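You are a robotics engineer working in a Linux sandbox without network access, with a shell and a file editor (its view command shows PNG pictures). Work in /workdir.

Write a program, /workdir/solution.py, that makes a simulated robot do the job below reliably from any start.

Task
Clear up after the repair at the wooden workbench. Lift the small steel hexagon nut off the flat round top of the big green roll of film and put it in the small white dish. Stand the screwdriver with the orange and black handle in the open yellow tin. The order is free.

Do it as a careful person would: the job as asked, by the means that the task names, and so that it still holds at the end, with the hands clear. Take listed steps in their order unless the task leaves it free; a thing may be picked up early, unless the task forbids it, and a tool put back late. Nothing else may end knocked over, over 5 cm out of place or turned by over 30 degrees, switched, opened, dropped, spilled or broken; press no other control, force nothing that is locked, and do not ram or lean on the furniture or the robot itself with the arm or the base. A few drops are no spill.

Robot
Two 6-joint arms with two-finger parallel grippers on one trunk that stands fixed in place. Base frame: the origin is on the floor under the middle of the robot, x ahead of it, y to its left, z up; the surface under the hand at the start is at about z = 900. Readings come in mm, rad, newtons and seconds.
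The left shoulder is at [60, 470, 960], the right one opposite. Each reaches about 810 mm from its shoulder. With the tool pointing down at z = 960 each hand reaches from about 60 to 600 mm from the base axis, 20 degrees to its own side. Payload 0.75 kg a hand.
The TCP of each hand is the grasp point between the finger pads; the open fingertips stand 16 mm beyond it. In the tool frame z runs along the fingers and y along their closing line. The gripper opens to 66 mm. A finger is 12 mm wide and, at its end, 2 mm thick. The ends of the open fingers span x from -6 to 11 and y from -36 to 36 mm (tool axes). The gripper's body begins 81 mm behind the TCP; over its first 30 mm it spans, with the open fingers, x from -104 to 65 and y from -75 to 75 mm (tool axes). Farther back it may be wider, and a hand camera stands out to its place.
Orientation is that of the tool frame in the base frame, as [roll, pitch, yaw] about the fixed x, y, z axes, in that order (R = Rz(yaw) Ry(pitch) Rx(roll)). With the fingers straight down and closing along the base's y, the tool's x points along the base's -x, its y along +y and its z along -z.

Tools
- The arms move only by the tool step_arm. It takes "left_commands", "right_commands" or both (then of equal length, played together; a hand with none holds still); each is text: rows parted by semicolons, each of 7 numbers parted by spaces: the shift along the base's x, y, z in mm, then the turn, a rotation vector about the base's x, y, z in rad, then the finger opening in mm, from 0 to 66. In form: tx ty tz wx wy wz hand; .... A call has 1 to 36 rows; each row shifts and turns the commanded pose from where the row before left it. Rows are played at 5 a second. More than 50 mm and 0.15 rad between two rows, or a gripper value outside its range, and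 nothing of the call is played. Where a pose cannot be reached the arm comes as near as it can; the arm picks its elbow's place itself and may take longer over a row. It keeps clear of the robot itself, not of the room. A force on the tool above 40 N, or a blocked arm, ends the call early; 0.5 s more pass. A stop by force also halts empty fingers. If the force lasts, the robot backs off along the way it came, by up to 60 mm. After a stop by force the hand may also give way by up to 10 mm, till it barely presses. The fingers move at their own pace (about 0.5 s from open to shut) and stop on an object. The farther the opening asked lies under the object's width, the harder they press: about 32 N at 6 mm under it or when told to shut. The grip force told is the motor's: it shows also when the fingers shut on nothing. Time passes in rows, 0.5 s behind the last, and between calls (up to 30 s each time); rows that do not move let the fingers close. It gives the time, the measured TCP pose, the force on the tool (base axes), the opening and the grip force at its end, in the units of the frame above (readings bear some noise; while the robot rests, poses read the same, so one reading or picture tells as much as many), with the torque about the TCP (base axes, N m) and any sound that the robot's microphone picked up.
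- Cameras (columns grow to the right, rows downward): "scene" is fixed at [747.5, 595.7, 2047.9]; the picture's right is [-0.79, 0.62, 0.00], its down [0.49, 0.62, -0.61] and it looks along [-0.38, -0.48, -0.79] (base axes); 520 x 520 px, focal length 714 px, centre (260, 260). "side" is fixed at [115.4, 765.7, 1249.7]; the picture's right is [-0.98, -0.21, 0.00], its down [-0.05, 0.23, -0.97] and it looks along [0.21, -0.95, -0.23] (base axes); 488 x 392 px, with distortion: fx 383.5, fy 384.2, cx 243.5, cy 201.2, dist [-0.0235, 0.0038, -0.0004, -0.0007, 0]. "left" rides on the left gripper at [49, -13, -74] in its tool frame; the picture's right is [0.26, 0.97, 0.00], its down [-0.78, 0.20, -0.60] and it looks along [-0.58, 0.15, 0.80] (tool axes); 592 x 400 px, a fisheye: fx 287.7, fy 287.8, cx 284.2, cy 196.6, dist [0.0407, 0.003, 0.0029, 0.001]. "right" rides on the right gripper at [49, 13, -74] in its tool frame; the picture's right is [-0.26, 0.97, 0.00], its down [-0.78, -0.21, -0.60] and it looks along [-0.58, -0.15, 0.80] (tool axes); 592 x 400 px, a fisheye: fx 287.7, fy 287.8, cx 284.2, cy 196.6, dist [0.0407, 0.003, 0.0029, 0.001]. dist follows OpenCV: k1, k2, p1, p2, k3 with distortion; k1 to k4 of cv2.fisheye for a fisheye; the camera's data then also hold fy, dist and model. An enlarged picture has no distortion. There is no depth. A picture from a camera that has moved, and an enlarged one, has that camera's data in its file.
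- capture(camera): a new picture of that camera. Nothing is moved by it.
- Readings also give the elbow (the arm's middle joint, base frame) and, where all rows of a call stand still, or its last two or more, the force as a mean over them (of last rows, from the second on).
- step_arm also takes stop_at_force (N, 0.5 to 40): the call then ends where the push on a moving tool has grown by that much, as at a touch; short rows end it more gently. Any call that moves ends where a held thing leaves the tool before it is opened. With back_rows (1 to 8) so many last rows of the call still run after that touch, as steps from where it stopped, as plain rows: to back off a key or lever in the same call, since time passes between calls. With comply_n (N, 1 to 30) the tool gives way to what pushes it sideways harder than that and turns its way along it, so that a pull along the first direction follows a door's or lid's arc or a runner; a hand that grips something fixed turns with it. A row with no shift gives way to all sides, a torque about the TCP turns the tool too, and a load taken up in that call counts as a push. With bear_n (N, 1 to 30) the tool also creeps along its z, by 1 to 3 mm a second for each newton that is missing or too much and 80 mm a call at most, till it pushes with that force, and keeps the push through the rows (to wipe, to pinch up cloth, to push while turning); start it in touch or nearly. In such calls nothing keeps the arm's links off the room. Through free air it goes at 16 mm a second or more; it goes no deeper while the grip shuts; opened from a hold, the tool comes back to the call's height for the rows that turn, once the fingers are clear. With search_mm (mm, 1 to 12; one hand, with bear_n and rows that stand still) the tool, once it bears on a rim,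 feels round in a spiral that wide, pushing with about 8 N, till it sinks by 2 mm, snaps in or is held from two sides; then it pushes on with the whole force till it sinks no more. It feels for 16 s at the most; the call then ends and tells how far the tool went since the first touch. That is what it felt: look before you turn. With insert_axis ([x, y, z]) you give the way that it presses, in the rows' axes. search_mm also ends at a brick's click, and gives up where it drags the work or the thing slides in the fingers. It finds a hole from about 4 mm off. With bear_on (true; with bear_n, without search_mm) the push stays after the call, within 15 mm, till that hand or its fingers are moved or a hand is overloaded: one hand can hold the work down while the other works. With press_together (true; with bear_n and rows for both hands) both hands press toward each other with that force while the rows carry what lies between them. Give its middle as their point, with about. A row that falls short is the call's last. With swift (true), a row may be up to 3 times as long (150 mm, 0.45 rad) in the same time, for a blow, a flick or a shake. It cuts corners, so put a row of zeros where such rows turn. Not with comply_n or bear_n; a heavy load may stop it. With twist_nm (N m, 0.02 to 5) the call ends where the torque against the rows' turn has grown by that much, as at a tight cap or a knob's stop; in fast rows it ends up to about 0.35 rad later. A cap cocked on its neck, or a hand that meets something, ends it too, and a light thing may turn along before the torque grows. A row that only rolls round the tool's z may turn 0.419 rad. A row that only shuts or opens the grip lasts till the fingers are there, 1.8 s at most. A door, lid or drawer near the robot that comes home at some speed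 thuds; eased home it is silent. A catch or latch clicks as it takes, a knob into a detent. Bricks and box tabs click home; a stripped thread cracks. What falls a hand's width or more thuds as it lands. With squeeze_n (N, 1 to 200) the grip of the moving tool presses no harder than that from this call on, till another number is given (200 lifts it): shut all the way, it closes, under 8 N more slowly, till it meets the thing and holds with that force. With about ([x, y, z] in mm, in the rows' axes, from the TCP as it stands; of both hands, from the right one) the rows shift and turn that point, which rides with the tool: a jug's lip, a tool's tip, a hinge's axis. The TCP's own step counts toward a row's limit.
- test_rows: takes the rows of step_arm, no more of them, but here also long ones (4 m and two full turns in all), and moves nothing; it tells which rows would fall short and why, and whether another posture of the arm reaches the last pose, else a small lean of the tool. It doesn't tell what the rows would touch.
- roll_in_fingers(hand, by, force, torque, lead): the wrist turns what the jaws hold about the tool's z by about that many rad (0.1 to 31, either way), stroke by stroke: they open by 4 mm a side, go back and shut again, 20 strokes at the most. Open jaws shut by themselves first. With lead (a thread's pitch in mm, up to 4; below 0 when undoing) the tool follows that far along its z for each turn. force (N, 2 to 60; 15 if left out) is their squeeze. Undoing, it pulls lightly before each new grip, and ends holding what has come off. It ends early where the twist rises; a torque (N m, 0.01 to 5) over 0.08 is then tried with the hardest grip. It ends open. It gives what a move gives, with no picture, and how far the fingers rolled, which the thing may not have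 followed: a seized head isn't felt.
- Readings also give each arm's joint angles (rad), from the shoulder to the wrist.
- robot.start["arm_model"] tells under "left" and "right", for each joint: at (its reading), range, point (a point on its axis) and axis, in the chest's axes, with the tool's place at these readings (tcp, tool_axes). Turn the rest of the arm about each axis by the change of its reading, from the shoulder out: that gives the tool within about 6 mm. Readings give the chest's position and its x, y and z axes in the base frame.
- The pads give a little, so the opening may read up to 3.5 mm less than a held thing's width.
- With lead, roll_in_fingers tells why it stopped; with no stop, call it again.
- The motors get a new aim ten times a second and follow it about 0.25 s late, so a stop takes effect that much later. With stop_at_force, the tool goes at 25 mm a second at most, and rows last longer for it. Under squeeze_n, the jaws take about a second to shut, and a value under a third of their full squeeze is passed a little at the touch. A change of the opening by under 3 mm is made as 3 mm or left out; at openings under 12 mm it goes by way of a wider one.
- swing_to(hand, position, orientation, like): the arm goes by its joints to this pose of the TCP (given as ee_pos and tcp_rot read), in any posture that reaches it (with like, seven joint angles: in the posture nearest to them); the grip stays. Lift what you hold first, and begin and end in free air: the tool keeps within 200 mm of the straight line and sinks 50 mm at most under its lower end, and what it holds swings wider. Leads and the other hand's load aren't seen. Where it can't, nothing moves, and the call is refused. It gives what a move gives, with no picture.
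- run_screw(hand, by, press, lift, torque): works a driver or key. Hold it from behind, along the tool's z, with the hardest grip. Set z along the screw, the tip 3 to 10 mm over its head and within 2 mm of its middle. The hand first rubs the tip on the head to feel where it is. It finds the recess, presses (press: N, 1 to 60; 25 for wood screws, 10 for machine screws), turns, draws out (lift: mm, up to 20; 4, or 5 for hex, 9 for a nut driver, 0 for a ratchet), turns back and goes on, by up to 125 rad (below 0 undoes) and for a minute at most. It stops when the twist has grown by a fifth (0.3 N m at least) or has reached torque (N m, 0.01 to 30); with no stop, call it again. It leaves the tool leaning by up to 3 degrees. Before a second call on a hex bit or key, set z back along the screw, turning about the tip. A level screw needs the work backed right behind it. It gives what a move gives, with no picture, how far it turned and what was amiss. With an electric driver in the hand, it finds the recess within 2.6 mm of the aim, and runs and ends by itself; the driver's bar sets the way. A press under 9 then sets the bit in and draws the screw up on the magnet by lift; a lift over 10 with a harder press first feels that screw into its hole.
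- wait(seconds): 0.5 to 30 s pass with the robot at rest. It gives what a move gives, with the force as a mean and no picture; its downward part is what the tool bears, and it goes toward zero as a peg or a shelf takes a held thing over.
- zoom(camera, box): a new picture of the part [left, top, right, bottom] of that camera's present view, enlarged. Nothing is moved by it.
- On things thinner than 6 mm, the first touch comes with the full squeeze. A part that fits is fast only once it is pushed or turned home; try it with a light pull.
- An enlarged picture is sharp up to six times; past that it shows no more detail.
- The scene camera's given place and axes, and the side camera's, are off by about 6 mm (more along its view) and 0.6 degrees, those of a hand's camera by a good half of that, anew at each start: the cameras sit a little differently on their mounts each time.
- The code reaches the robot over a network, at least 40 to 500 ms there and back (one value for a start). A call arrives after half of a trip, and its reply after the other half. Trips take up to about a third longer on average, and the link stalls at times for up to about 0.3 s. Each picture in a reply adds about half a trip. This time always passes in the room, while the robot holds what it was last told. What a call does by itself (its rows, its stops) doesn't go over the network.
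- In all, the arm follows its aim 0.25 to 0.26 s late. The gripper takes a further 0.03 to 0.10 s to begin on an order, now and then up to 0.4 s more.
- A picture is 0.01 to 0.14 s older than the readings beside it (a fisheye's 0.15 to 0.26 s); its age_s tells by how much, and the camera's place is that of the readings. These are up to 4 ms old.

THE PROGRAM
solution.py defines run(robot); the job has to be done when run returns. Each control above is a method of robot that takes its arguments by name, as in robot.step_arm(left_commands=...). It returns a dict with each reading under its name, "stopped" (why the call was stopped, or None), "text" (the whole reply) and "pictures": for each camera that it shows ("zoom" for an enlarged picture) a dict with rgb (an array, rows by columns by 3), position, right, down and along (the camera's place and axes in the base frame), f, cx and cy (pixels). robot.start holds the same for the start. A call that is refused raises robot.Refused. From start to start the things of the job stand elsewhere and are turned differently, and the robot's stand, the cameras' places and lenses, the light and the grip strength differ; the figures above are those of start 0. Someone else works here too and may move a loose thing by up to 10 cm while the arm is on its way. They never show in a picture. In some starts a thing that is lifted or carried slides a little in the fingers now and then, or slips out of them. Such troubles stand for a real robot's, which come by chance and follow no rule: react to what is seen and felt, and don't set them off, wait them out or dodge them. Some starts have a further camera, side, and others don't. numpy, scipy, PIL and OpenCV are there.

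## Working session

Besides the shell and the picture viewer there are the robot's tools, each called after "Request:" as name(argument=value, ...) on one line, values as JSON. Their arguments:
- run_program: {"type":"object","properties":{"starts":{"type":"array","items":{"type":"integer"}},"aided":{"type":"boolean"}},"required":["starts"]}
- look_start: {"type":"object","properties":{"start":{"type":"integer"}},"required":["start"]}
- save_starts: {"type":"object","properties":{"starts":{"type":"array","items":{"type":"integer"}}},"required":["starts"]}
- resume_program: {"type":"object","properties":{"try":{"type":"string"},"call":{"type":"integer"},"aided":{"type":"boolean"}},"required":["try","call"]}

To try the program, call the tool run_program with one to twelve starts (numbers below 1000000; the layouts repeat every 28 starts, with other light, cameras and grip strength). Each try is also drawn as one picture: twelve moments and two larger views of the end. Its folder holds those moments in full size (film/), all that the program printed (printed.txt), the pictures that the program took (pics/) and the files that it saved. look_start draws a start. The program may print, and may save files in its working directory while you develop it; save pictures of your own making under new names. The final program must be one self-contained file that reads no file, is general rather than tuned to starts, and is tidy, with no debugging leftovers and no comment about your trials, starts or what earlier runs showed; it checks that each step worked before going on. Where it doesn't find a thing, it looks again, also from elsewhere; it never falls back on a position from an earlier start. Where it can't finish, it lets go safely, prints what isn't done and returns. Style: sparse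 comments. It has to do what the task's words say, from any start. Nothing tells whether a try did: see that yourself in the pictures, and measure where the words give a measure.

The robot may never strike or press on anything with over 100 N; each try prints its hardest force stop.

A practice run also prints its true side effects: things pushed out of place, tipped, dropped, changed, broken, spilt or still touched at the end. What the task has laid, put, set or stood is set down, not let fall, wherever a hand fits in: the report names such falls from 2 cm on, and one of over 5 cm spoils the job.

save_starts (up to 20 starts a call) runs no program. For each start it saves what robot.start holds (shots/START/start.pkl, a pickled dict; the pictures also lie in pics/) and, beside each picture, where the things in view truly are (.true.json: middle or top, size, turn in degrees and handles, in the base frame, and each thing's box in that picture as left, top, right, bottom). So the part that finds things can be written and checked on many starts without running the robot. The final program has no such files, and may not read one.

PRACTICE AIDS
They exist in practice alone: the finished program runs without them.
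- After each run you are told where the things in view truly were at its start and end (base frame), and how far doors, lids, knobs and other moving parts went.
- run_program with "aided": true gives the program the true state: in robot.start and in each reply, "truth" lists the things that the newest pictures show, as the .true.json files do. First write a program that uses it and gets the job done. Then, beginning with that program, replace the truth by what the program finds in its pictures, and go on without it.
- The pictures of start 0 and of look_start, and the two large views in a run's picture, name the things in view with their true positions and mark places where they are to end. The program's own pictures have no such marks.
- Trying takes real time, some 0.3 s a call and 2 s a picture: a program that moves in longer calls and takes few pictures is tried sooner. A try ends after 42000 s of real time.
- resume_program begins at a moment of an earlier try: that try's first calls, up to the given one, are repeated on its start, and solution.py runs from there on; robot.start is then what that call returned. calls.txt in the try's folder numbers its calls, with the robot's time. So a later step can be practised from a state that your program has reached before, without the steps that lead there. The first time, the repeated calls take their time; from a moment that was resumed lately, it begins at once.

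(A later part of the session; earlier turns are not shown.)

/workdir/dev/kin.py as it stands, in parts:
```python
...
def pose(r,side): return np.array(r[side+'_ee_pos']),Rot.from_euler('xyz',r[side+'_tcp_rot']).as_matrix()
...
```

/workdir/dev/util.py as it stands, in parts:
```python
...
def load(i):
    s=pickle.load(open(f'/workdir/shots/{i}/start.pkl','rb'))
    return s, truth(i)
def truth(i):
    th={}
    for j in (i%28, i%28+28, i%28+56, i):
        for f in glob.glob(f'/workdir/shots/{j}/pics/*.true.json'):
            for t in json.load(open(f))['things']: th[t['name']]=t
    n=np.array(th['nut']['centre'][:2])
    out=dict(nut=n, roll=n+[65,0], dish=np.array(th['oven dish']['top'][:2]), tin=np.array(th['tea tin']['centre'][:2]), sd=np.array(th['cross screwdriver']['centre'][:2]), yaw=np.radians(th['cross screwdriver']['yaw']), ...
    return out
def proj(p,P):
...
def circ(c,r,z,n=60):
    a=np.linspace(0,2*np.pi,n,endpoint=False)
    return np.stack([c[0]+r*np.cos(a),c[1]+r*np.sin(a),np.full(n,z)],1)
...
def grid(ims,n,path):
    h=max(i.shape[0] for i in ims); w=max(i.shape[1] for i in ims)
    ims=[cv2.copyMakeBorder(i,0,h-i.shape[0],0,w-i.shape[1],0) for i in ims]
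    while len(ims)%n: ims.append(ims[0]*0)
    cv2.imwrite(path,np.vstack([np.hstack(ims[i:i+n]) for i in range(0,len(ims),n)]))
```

View /workdir/dev/m1.png

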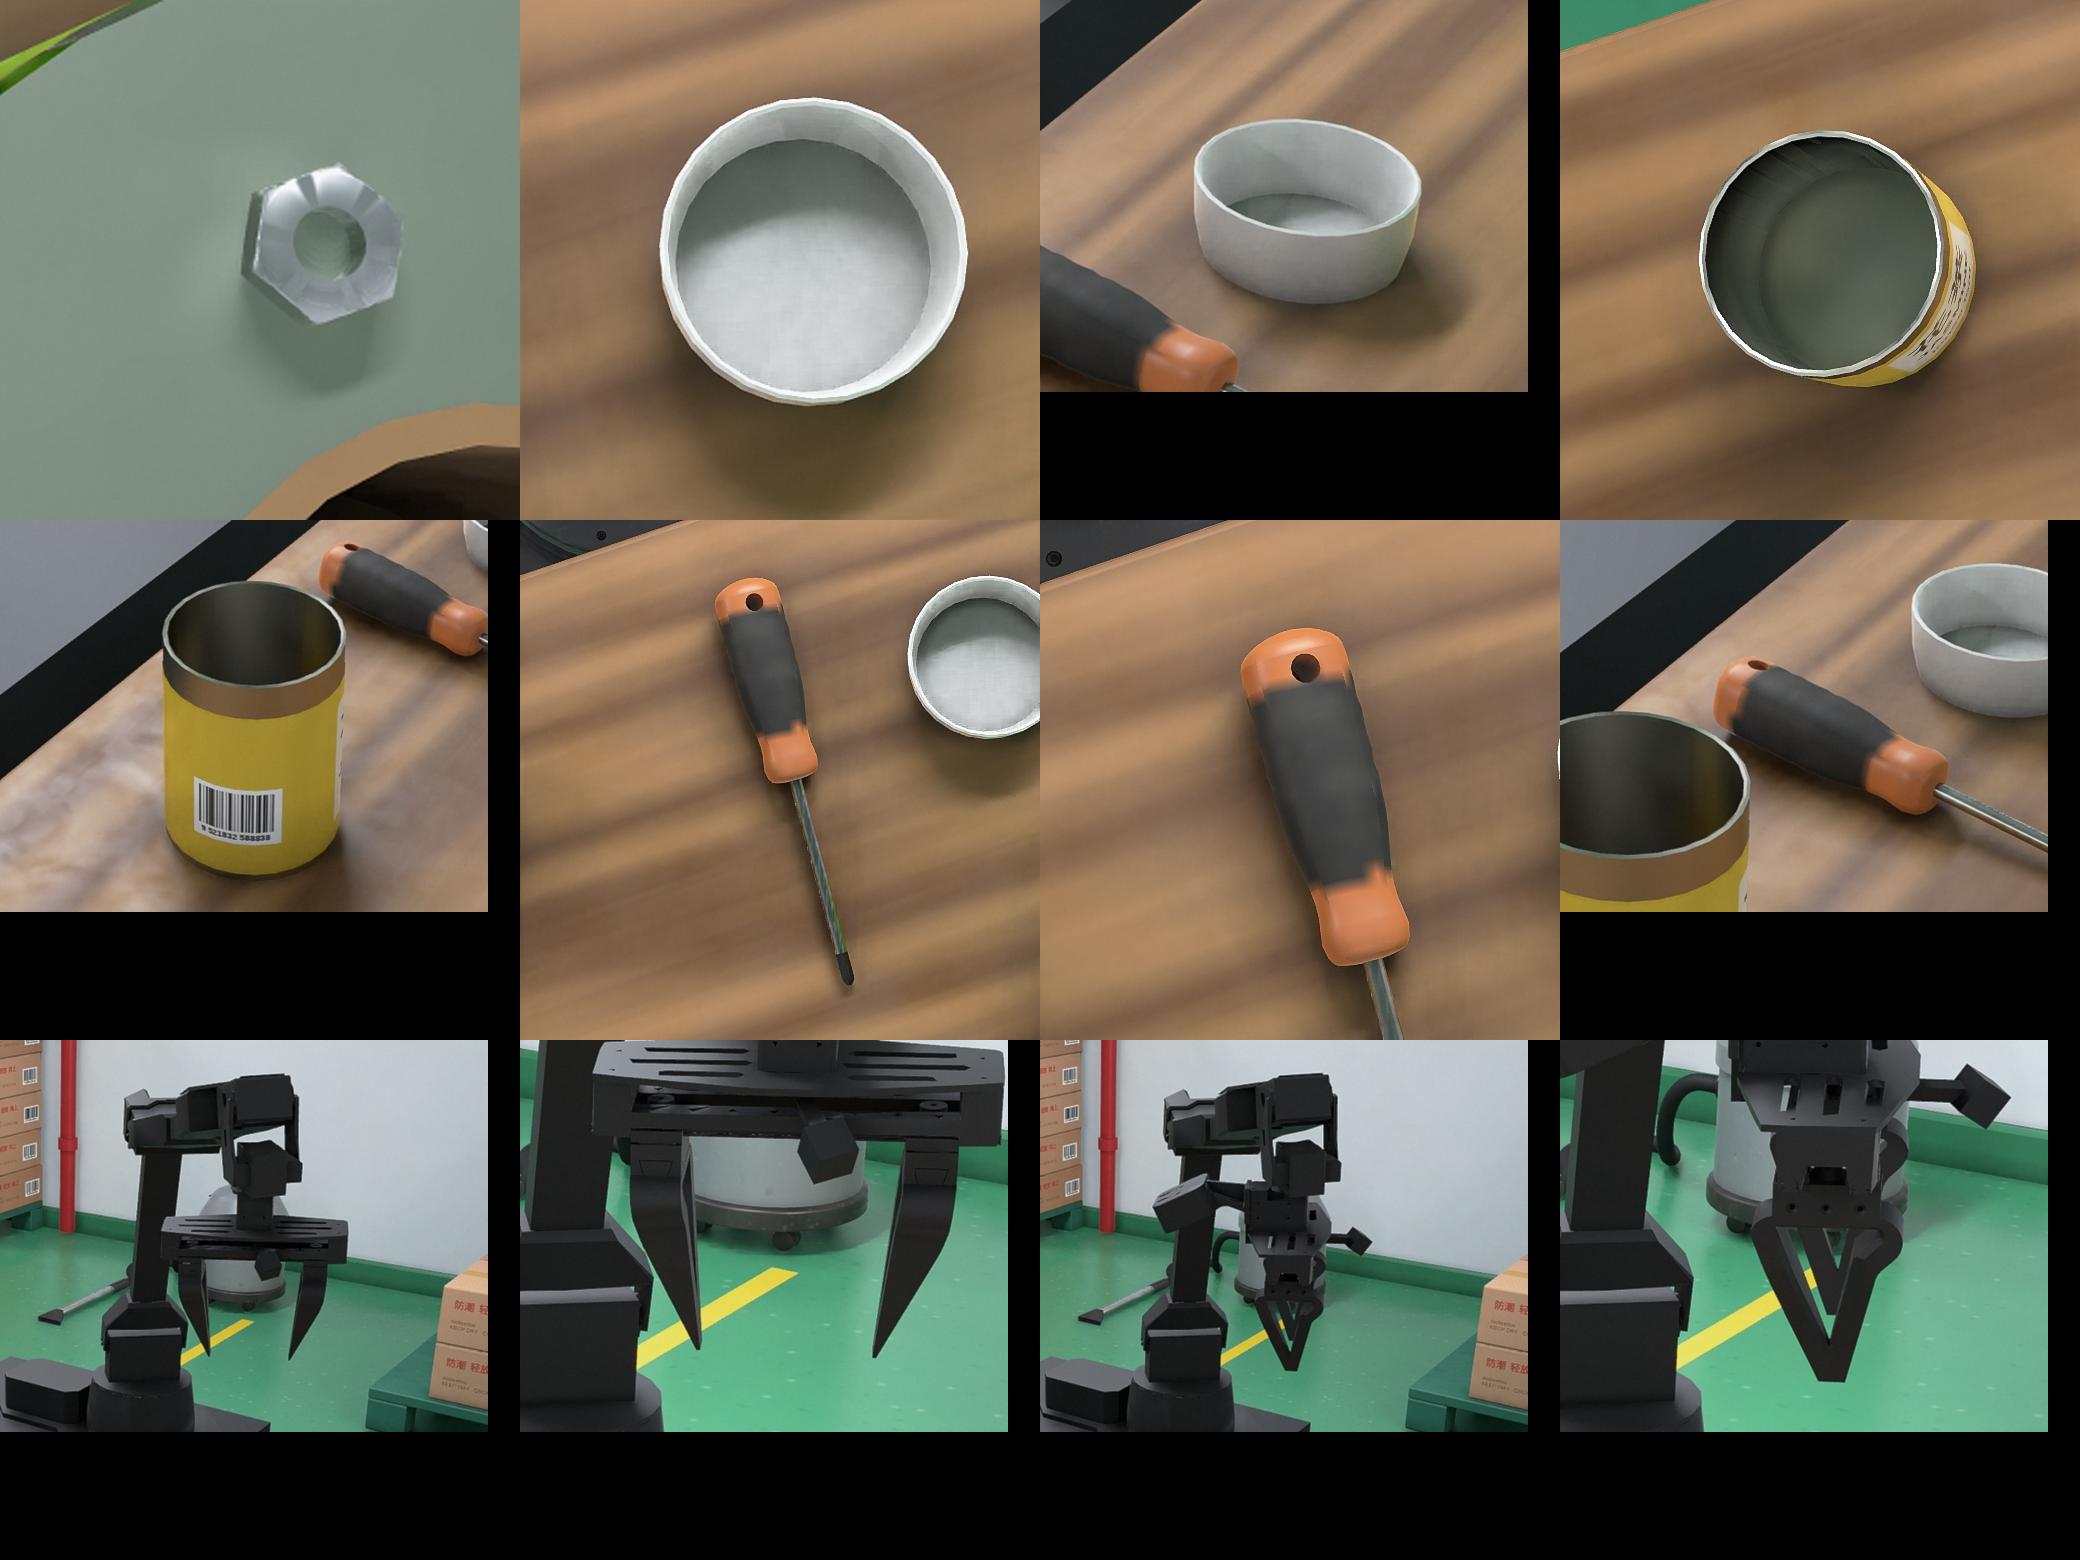

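```bash
cd /workdir/dev; python3 - <<'E'
from util import *
from kin import *
o=pickle.load(open('../runs/010_start15/log.pkl','rb')); t=truth(15)
def rect(p,org,ex,ey,xr,yr,sc,step=10):
    xs=np.arange(xr[0],xr[1],1/sc); ys=np.arange(yr[0],yr[1],1/sc)
    P=org+xs[None,:,None]*ex+ys[:,None,None]*ey
    u=proj(p,P).astype(np.float32)-.5
    im=cv2.remap(p['rgb'][:,:,::-1].copy(),u[...,0],u[...,1],cv2.INTER_CUBIC)
    im=(255*(im/255.)**.7).astype(np.uint8); g=im.copy()
    for x in range(xr[0],xr[1],step):
        cv2.line(g,(int((x-xr[0])*sc),0),(int((x-xr[0])*sc),2000),(255,0,0),1)
    for y in range(yr[0],yr[1],step):
        cv2.line(g,(0,int((y-yr[0])*sc)),(3000,int((y-yr[0])*sc)),(255,0,0),1)
    im=cv2.addWeighted(im,.7,g,.3,0)
    for x in range(xr[0],xr[1],step*2): cv2.putText(im,str(x),(int((x-xr[0])*sc),12),0,.45,(0,0,255))
    for y in range(yr[0],yr[1],step*2): cv2.putText(im,str(y),(0,int((y-yr[0])*sc)+4),0,.45,(0,0,255))
    return im
a=np.array([np.cos(t['yaw']),np.sin(t['yaw']),0]); b=np.cross(a,[0,0,1])
i1=rect(o['scene_sd'],np.r_[t['sd'],915],a,b,(-120,120),(-40,40),7)
p0,R0=pose(o['r0'],'left'); p1,R1=pose(o['r1'],'left')
print(R0[:,0]@o['side_tip0']['along'],R1[:,1]@o['side_tip0']['along'])
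s=-np.sign(R1[:,1]@o['side_tip0']['along'])
i2=rect(o['side_tip0'],p0,R0[:,1],R0[:,2],(-80,80),(-110,40),4)
i3=rect(o['side_tip1'],p1+s*35*R1[:,1],R1[:,0],R1[:,2],(-60,60),(-110,40),4)
i4=rect(o['side_hand1'],p1,R1[:,0],R1[:,2],(-120,100),(-260,40),2)
row=np.hstack([i2,i3,i4]); grid([i1,row],1,'m1.png')
E
```

```text
-0.8961965106046728 -0.9007080450098828
```

View /workdir/dev/m1.png

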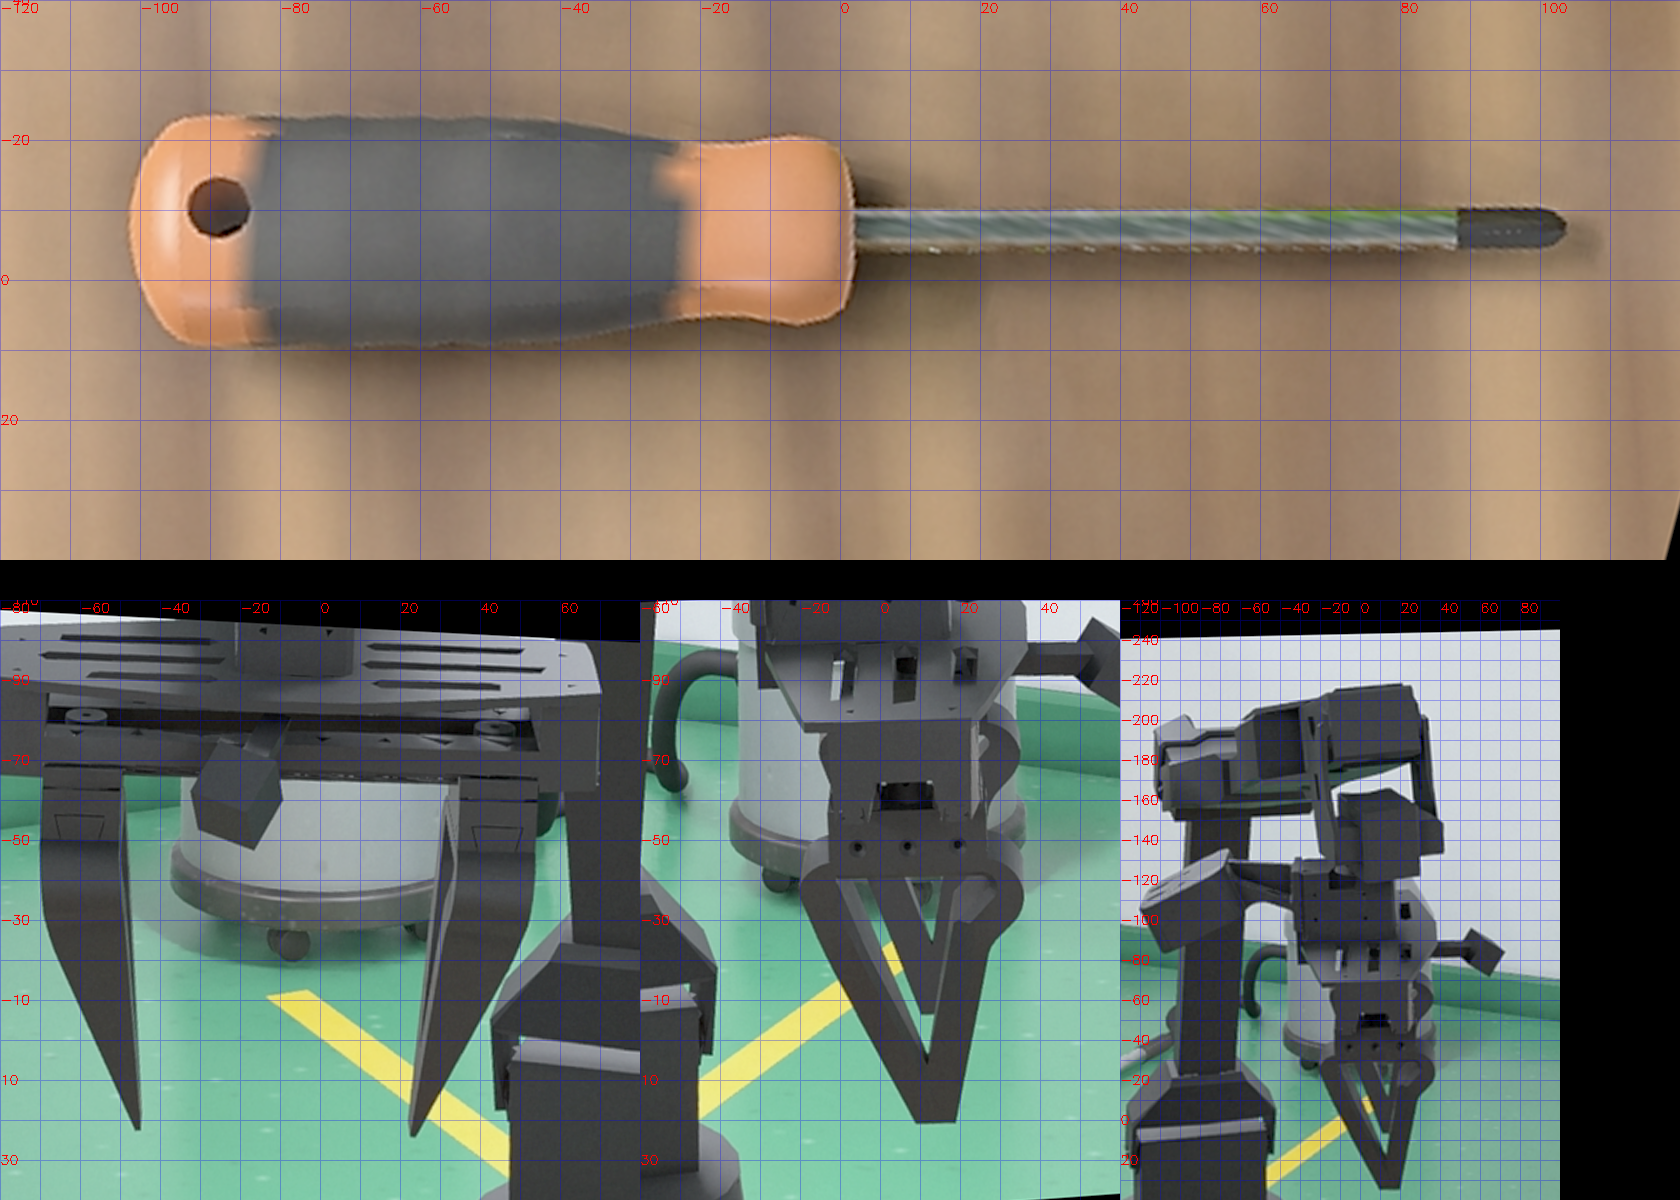

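```bash
cd /workdir/dev
python3 - <<'E'
from util import *
from kin import *
ims=[]
for i,cam in [(1,'left'),(7,'left'),(1,'right'),(3,'right')]:
    s,t=load(i); p=s['pictures'][cam]; P,R=pose(s,cam)
    print(cam,(p['position']-P)@R, (np.array([p['right'],p['down'],p['along']])@R).round(3).tolist(), p['f'],p['cx'],p['cy'],p['dist'])
    x0,y0,sc=130,80,3
    im=cv2.resize(p['rgb'][y0:y0+180,x0:x0+310,::-1],None,fx=sc,fy=sc,interpolation=cv2.INTER_CUBIC)
    im=(255*(im/255.)**.6).astype(np.uint8)
    for sg in (1,-1):
        for pt in [(8.5,33,16),(8.5,34.5,16),(-1.5,33,16),(18,52,-29),(-28,39,-40),(18,38,-29)]:
            u=proj(p,P+R@(np.array(pt)*[1,sg,1])); cv2.circle(im,tuple(int(v) for v in (u-[x0,y0])*sc),3,(0,0,255),-1)
    ims.append(im)
grid(ims,2,'m1.png')
E
```

```text
left [ 49.49055887 -11.12680635 -72.64192153] [[0.255, 0.967, -0.001], [-0.775, 0.204, -0.598], [-0.579, 0.153, 0.801]] 287.7 284.2 196.6 [0.0407 0.003  0.0029 0.001 ]
left [ 47.18959962 -11.39632817 -72.54815912] [[0.258, 0.966, -0.001], [-0.775, 0.207, -0.598], [-0.577, 0.155, 0.802]] 287.7 284.2 196.6 [0.0407 0.003  0.0029 0.001 ]
right [ 48.57122217  13.09018417 -73.74105678] [[-0.257, 0.966, -0.001], [-0.775, -0.206, -0.597], [-0.577, -0.153, 0.802]] 287.7 284.2 196.6 [0.0407 0.003  0.0029 0.001 ]
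right [ 48.51707208  12.67105912 -74.1508461 ] [[-0.257, 0.966, -0.002], [-0.776, -0.207, -0.596], [-0.576, -0.152, 0.803]] 287.7 284.2 196.6 [0.0407 0.003  0.0029 0.001 ]
```

View /workdir/dev/m1.png

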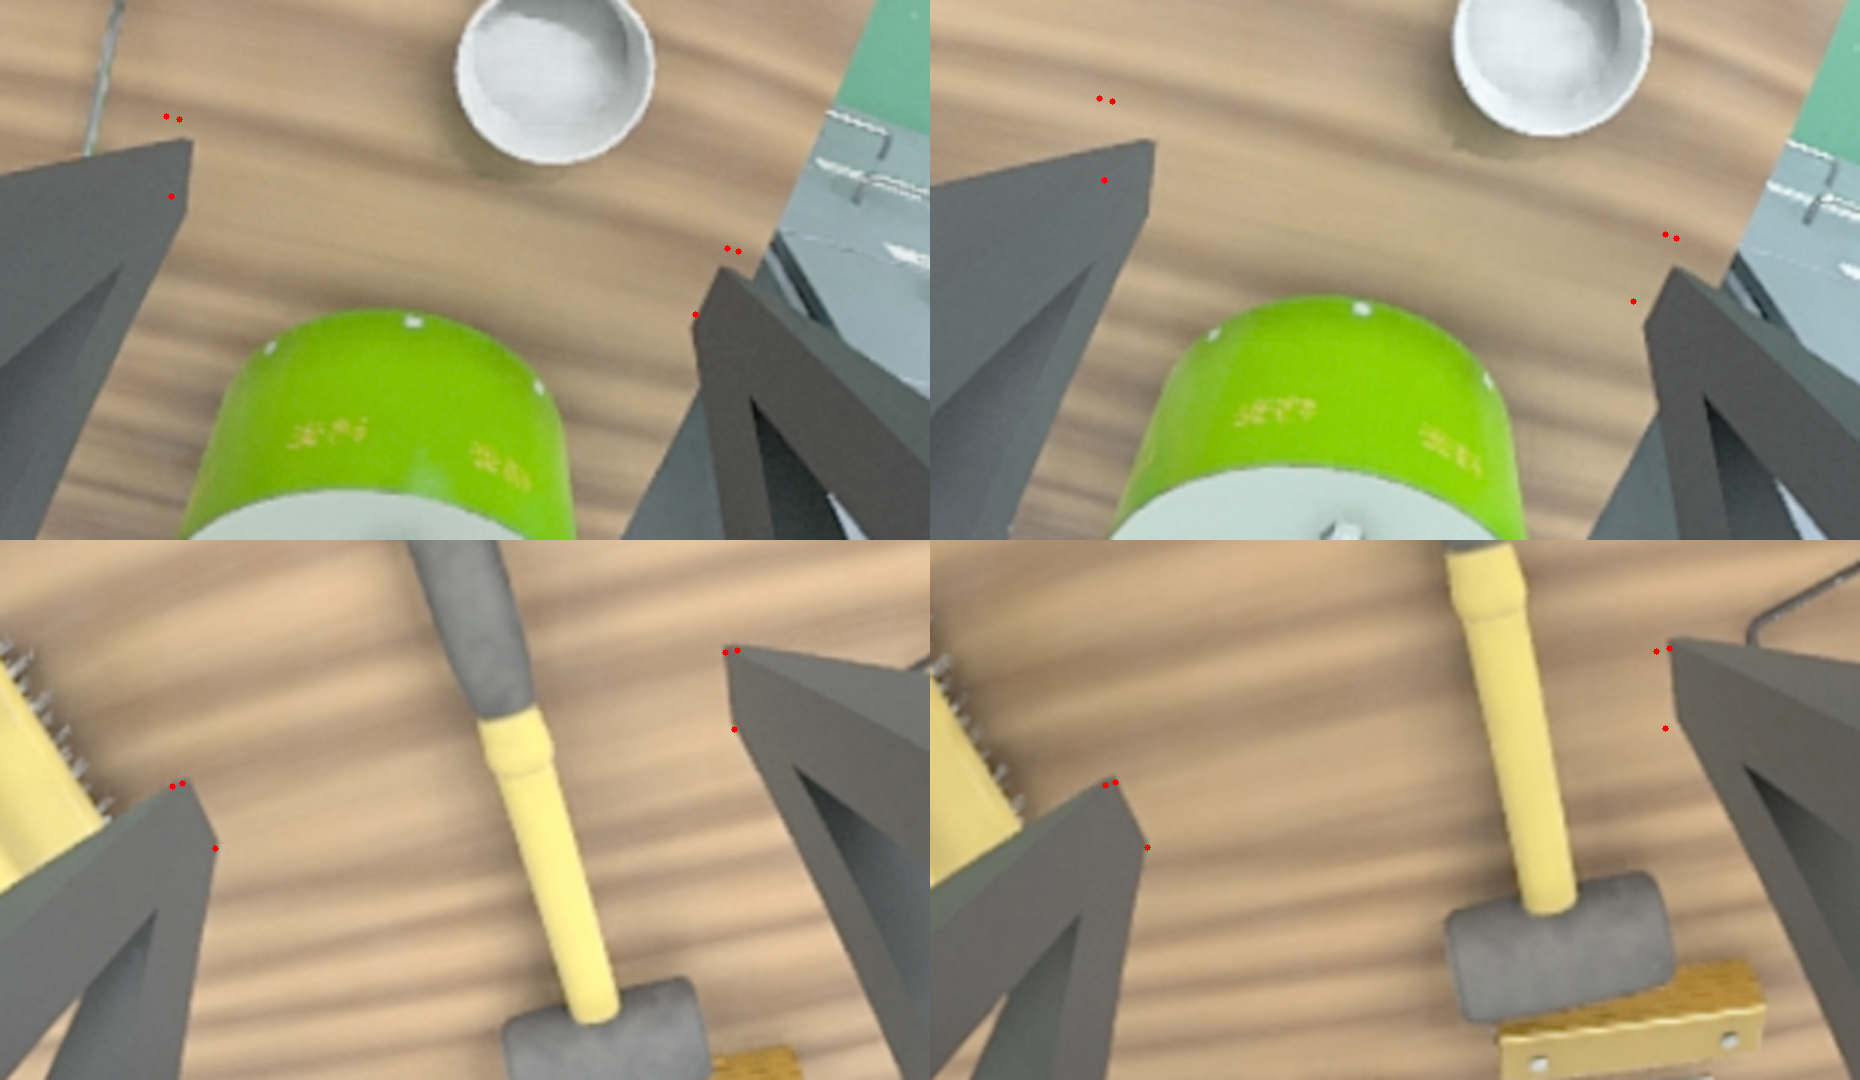

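```bash
cd /workdir/dev; cat > stats.py <<'E'
from util import *
np.set_printoptions(precision=2,suppress=True,linewidth=200)
def samp(p,P,off=0):
    u=(proj(p,P)+off).reshape(-1,2); h,w=p['rgb'].shape[:2]
    ok=(u[:,0]>0)&(u[:,0]<w-1)&(u[:,1]>0)&(u[:,1]<h-1); u=u[ok].astype(int)
    return p['rgb'][u[:,1],u[:,0]].astype(float)
def f(c): c=np.log(c+4); return np.stack([c[:,0]-c[:,1],c[:,1]-c[:,2],c[:,1]],1)
res={}
for i in range(40):
    s,t=load(i)
    for cam in ('scene','side','left','right'):
        p=s['pictures'][cam]
        g=np.stack(np.meshgrid(np.arange(330,700,8),np.arange(-500,200,8),[900]),-1).reshape(-1,3)
        w=f(samp(p,g)); w=w[(w[:,0]>.1)&(w[:,1]>.15)&(w[:,1]<.9)]
        if len(w)<100: continue
        m=np.median(w,0); res.setdefault(cam+' wood',[]).append(m)
        res.setdefault('wood 2%',[]).append(np.percentile(w-m,2,axis=0)); res.setdefault('wood 98%',[]).append(np.percentile(w-m,98,axis=0))
        res.setdefault('wood sum 98%',[]).append(np.percentile((w-m)@[[1,1,2],[1,-1,1],[0,0,0]],98,axis=0))
        tt={x['name']:x for x in json.load(open(f'../shots/{i}/pics/000_{cam}.true.json'))['things']}
        def box(n):
            if n not in tt or 'box' not in tt[n]: return np.zeros((0,3))
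            b=tt[n]['box']; return f(p['rgb'][b[1]:b[3],b[0]:b[2]].reshape(-1,3).astype(float))-m
        def add(n,c,k=8):
            if len(c)>k: res.setdefault(n,[]).append(np.median(c,0))
        c=box('cross screwdriver'); add('orange',c[c[:,0]+c[:,1]>.25]); add('grip',c[(c[:,0]+c[:,1]<-.5)&(c[:,2]<-.3)])
        c=box('tea tin'); add('yellow',c[(c[:,1]>.4)&(c[:,0]<0)]); 
        c=box('drying dish'); add('white',c[(c[:,0]+c[:,1]<-.5)&(c[:,2]>-.2)&(c[:,0]>-.5)])
        c=box('film roll'); add('film',c[(c[:,1]>.4)&(c[:,0]<-.4)]); add('pale',c[(c[:,1]<0)&(c[:,0]<-.3)&(c[:,2]>-.2)&(c[:,0]>-.7)])
        if cam=='scene': add('tin in',f(samp(p,np.vstack([circ(t['tin'],r,1005) for r in(5,15,22)])))-m)
for k,v in res.items():
    v=np.array(v); print(f'{k:14s}',len(v),'min',v.min(0),'p10',np.percentile(v,10,axis=0),'med',np.median(v,0),'p90',np.percentile(v,90,axis=0),'max',v.max(0))
E
python3 stats.py
```

```text
scene wood     40 min [0.18 0.24 4.65] p10 [0.21 0.3  4.79] med [0.25 0.35 4.98] p90 [0.28 0.39 5.08] max [0.35 0.42 5.2 ]
wood 2%        153 min [-0.19 -0.24 -1.71] p10 [-0.14 -0.16 -0.94] med [-0.09 -0.11 -0.66] p90 [-0.07 -0.08 -0.41] max [-0.03 -0.06 -0.26]
wood 98%       153 min [0.03 0.04 0.12] p10 [0.04 0.08 0.21] med [0.05 0.27 0.28] p90 [0.11 0.45 0.47] max [0.58 0.54 0.62]
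wood sum 98%   153 min [0.05 0.06 0.07] p10 [0.08 0.07 0.1 ] med [0.27 0.09 0.26] p90 [0.44 0.12 0.48] max [0.59 0.58 1.14]
orange         112 min [-0.5   0.09 -0.97] p10 [ 0.1   0.11 -0.41] med [ 0.21  0.16 -0.1 ] p90 [0.26 0.32 0.14] max [0.29 1.1  0.25]
grip           100 min [-1.11 -0.34 -3.71] p10 [-0.31 -0.31 -0.63] med [-0.24 -0.29 -0.44] p90 [-0.23 -0.27 -0.37] max [-0.21 -0.06 -0.33]
yellow         118 min [-0.18  0.43 -0.15] p10 [-0.14  0.5   0.11] med [-0.07  0.66  0.33] p90 [-0.04  0.76  0.46] max [-0.01  0.86  0.68]
white          84 min [-0.34 -0.37  0.28] p10 [-0.27 -0.34  0.38] med [-0.26 -0.32  0.52] p90 [-0.24 -0.27  0.61] max [-0.23 -0.17  0.69]
film           77 min [-0.89  0.6  -0.12] p10 [-0.82  0.98  0.02] med [-0.77  2.62  0.33] p90 [-0.61  3.11  0.45] max [-0.46  3.29  0.52]
pale           75 min [-0.37 -0.34 -0.14] p10 [-0.36 -0.27  0.25] med [-0.34 -0.23  0.48] p90 [-0.31 -0.18  0.57] max [-0.31 -0.05  0.62]
tin in         40 min [-0.36 -0.17 -0.74] p10 [-0.34 -0.16 -0.67] med [-0.28 -0.12 -0.45] p90 [-0.14  0.07 -0.27] max [-0.07  0.33 -0.01]
side wood      39 min [0.13 0.24 4.51] p10 [0.18 0.25 4.61] med [0.21 0.32 4.75] p90 [0.27 0.39 4.9 ] max [0.3  0.44 4.97]
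left wood      34 min [0.18 0.28 4.57] p10 [0.21 0.33 4.67] med [0.23 0.38 4.84] p90 [0.28 0.43 4.92] max [0.29 0.47 5.  ]
right wood     40 min [0.15 0.28 4.48] p10 [0.2  0.31 4.66] med [0.24 0.35 4.82] p90 [0.27 0.39 4.98] max [0.29 0.42 5.09]
```

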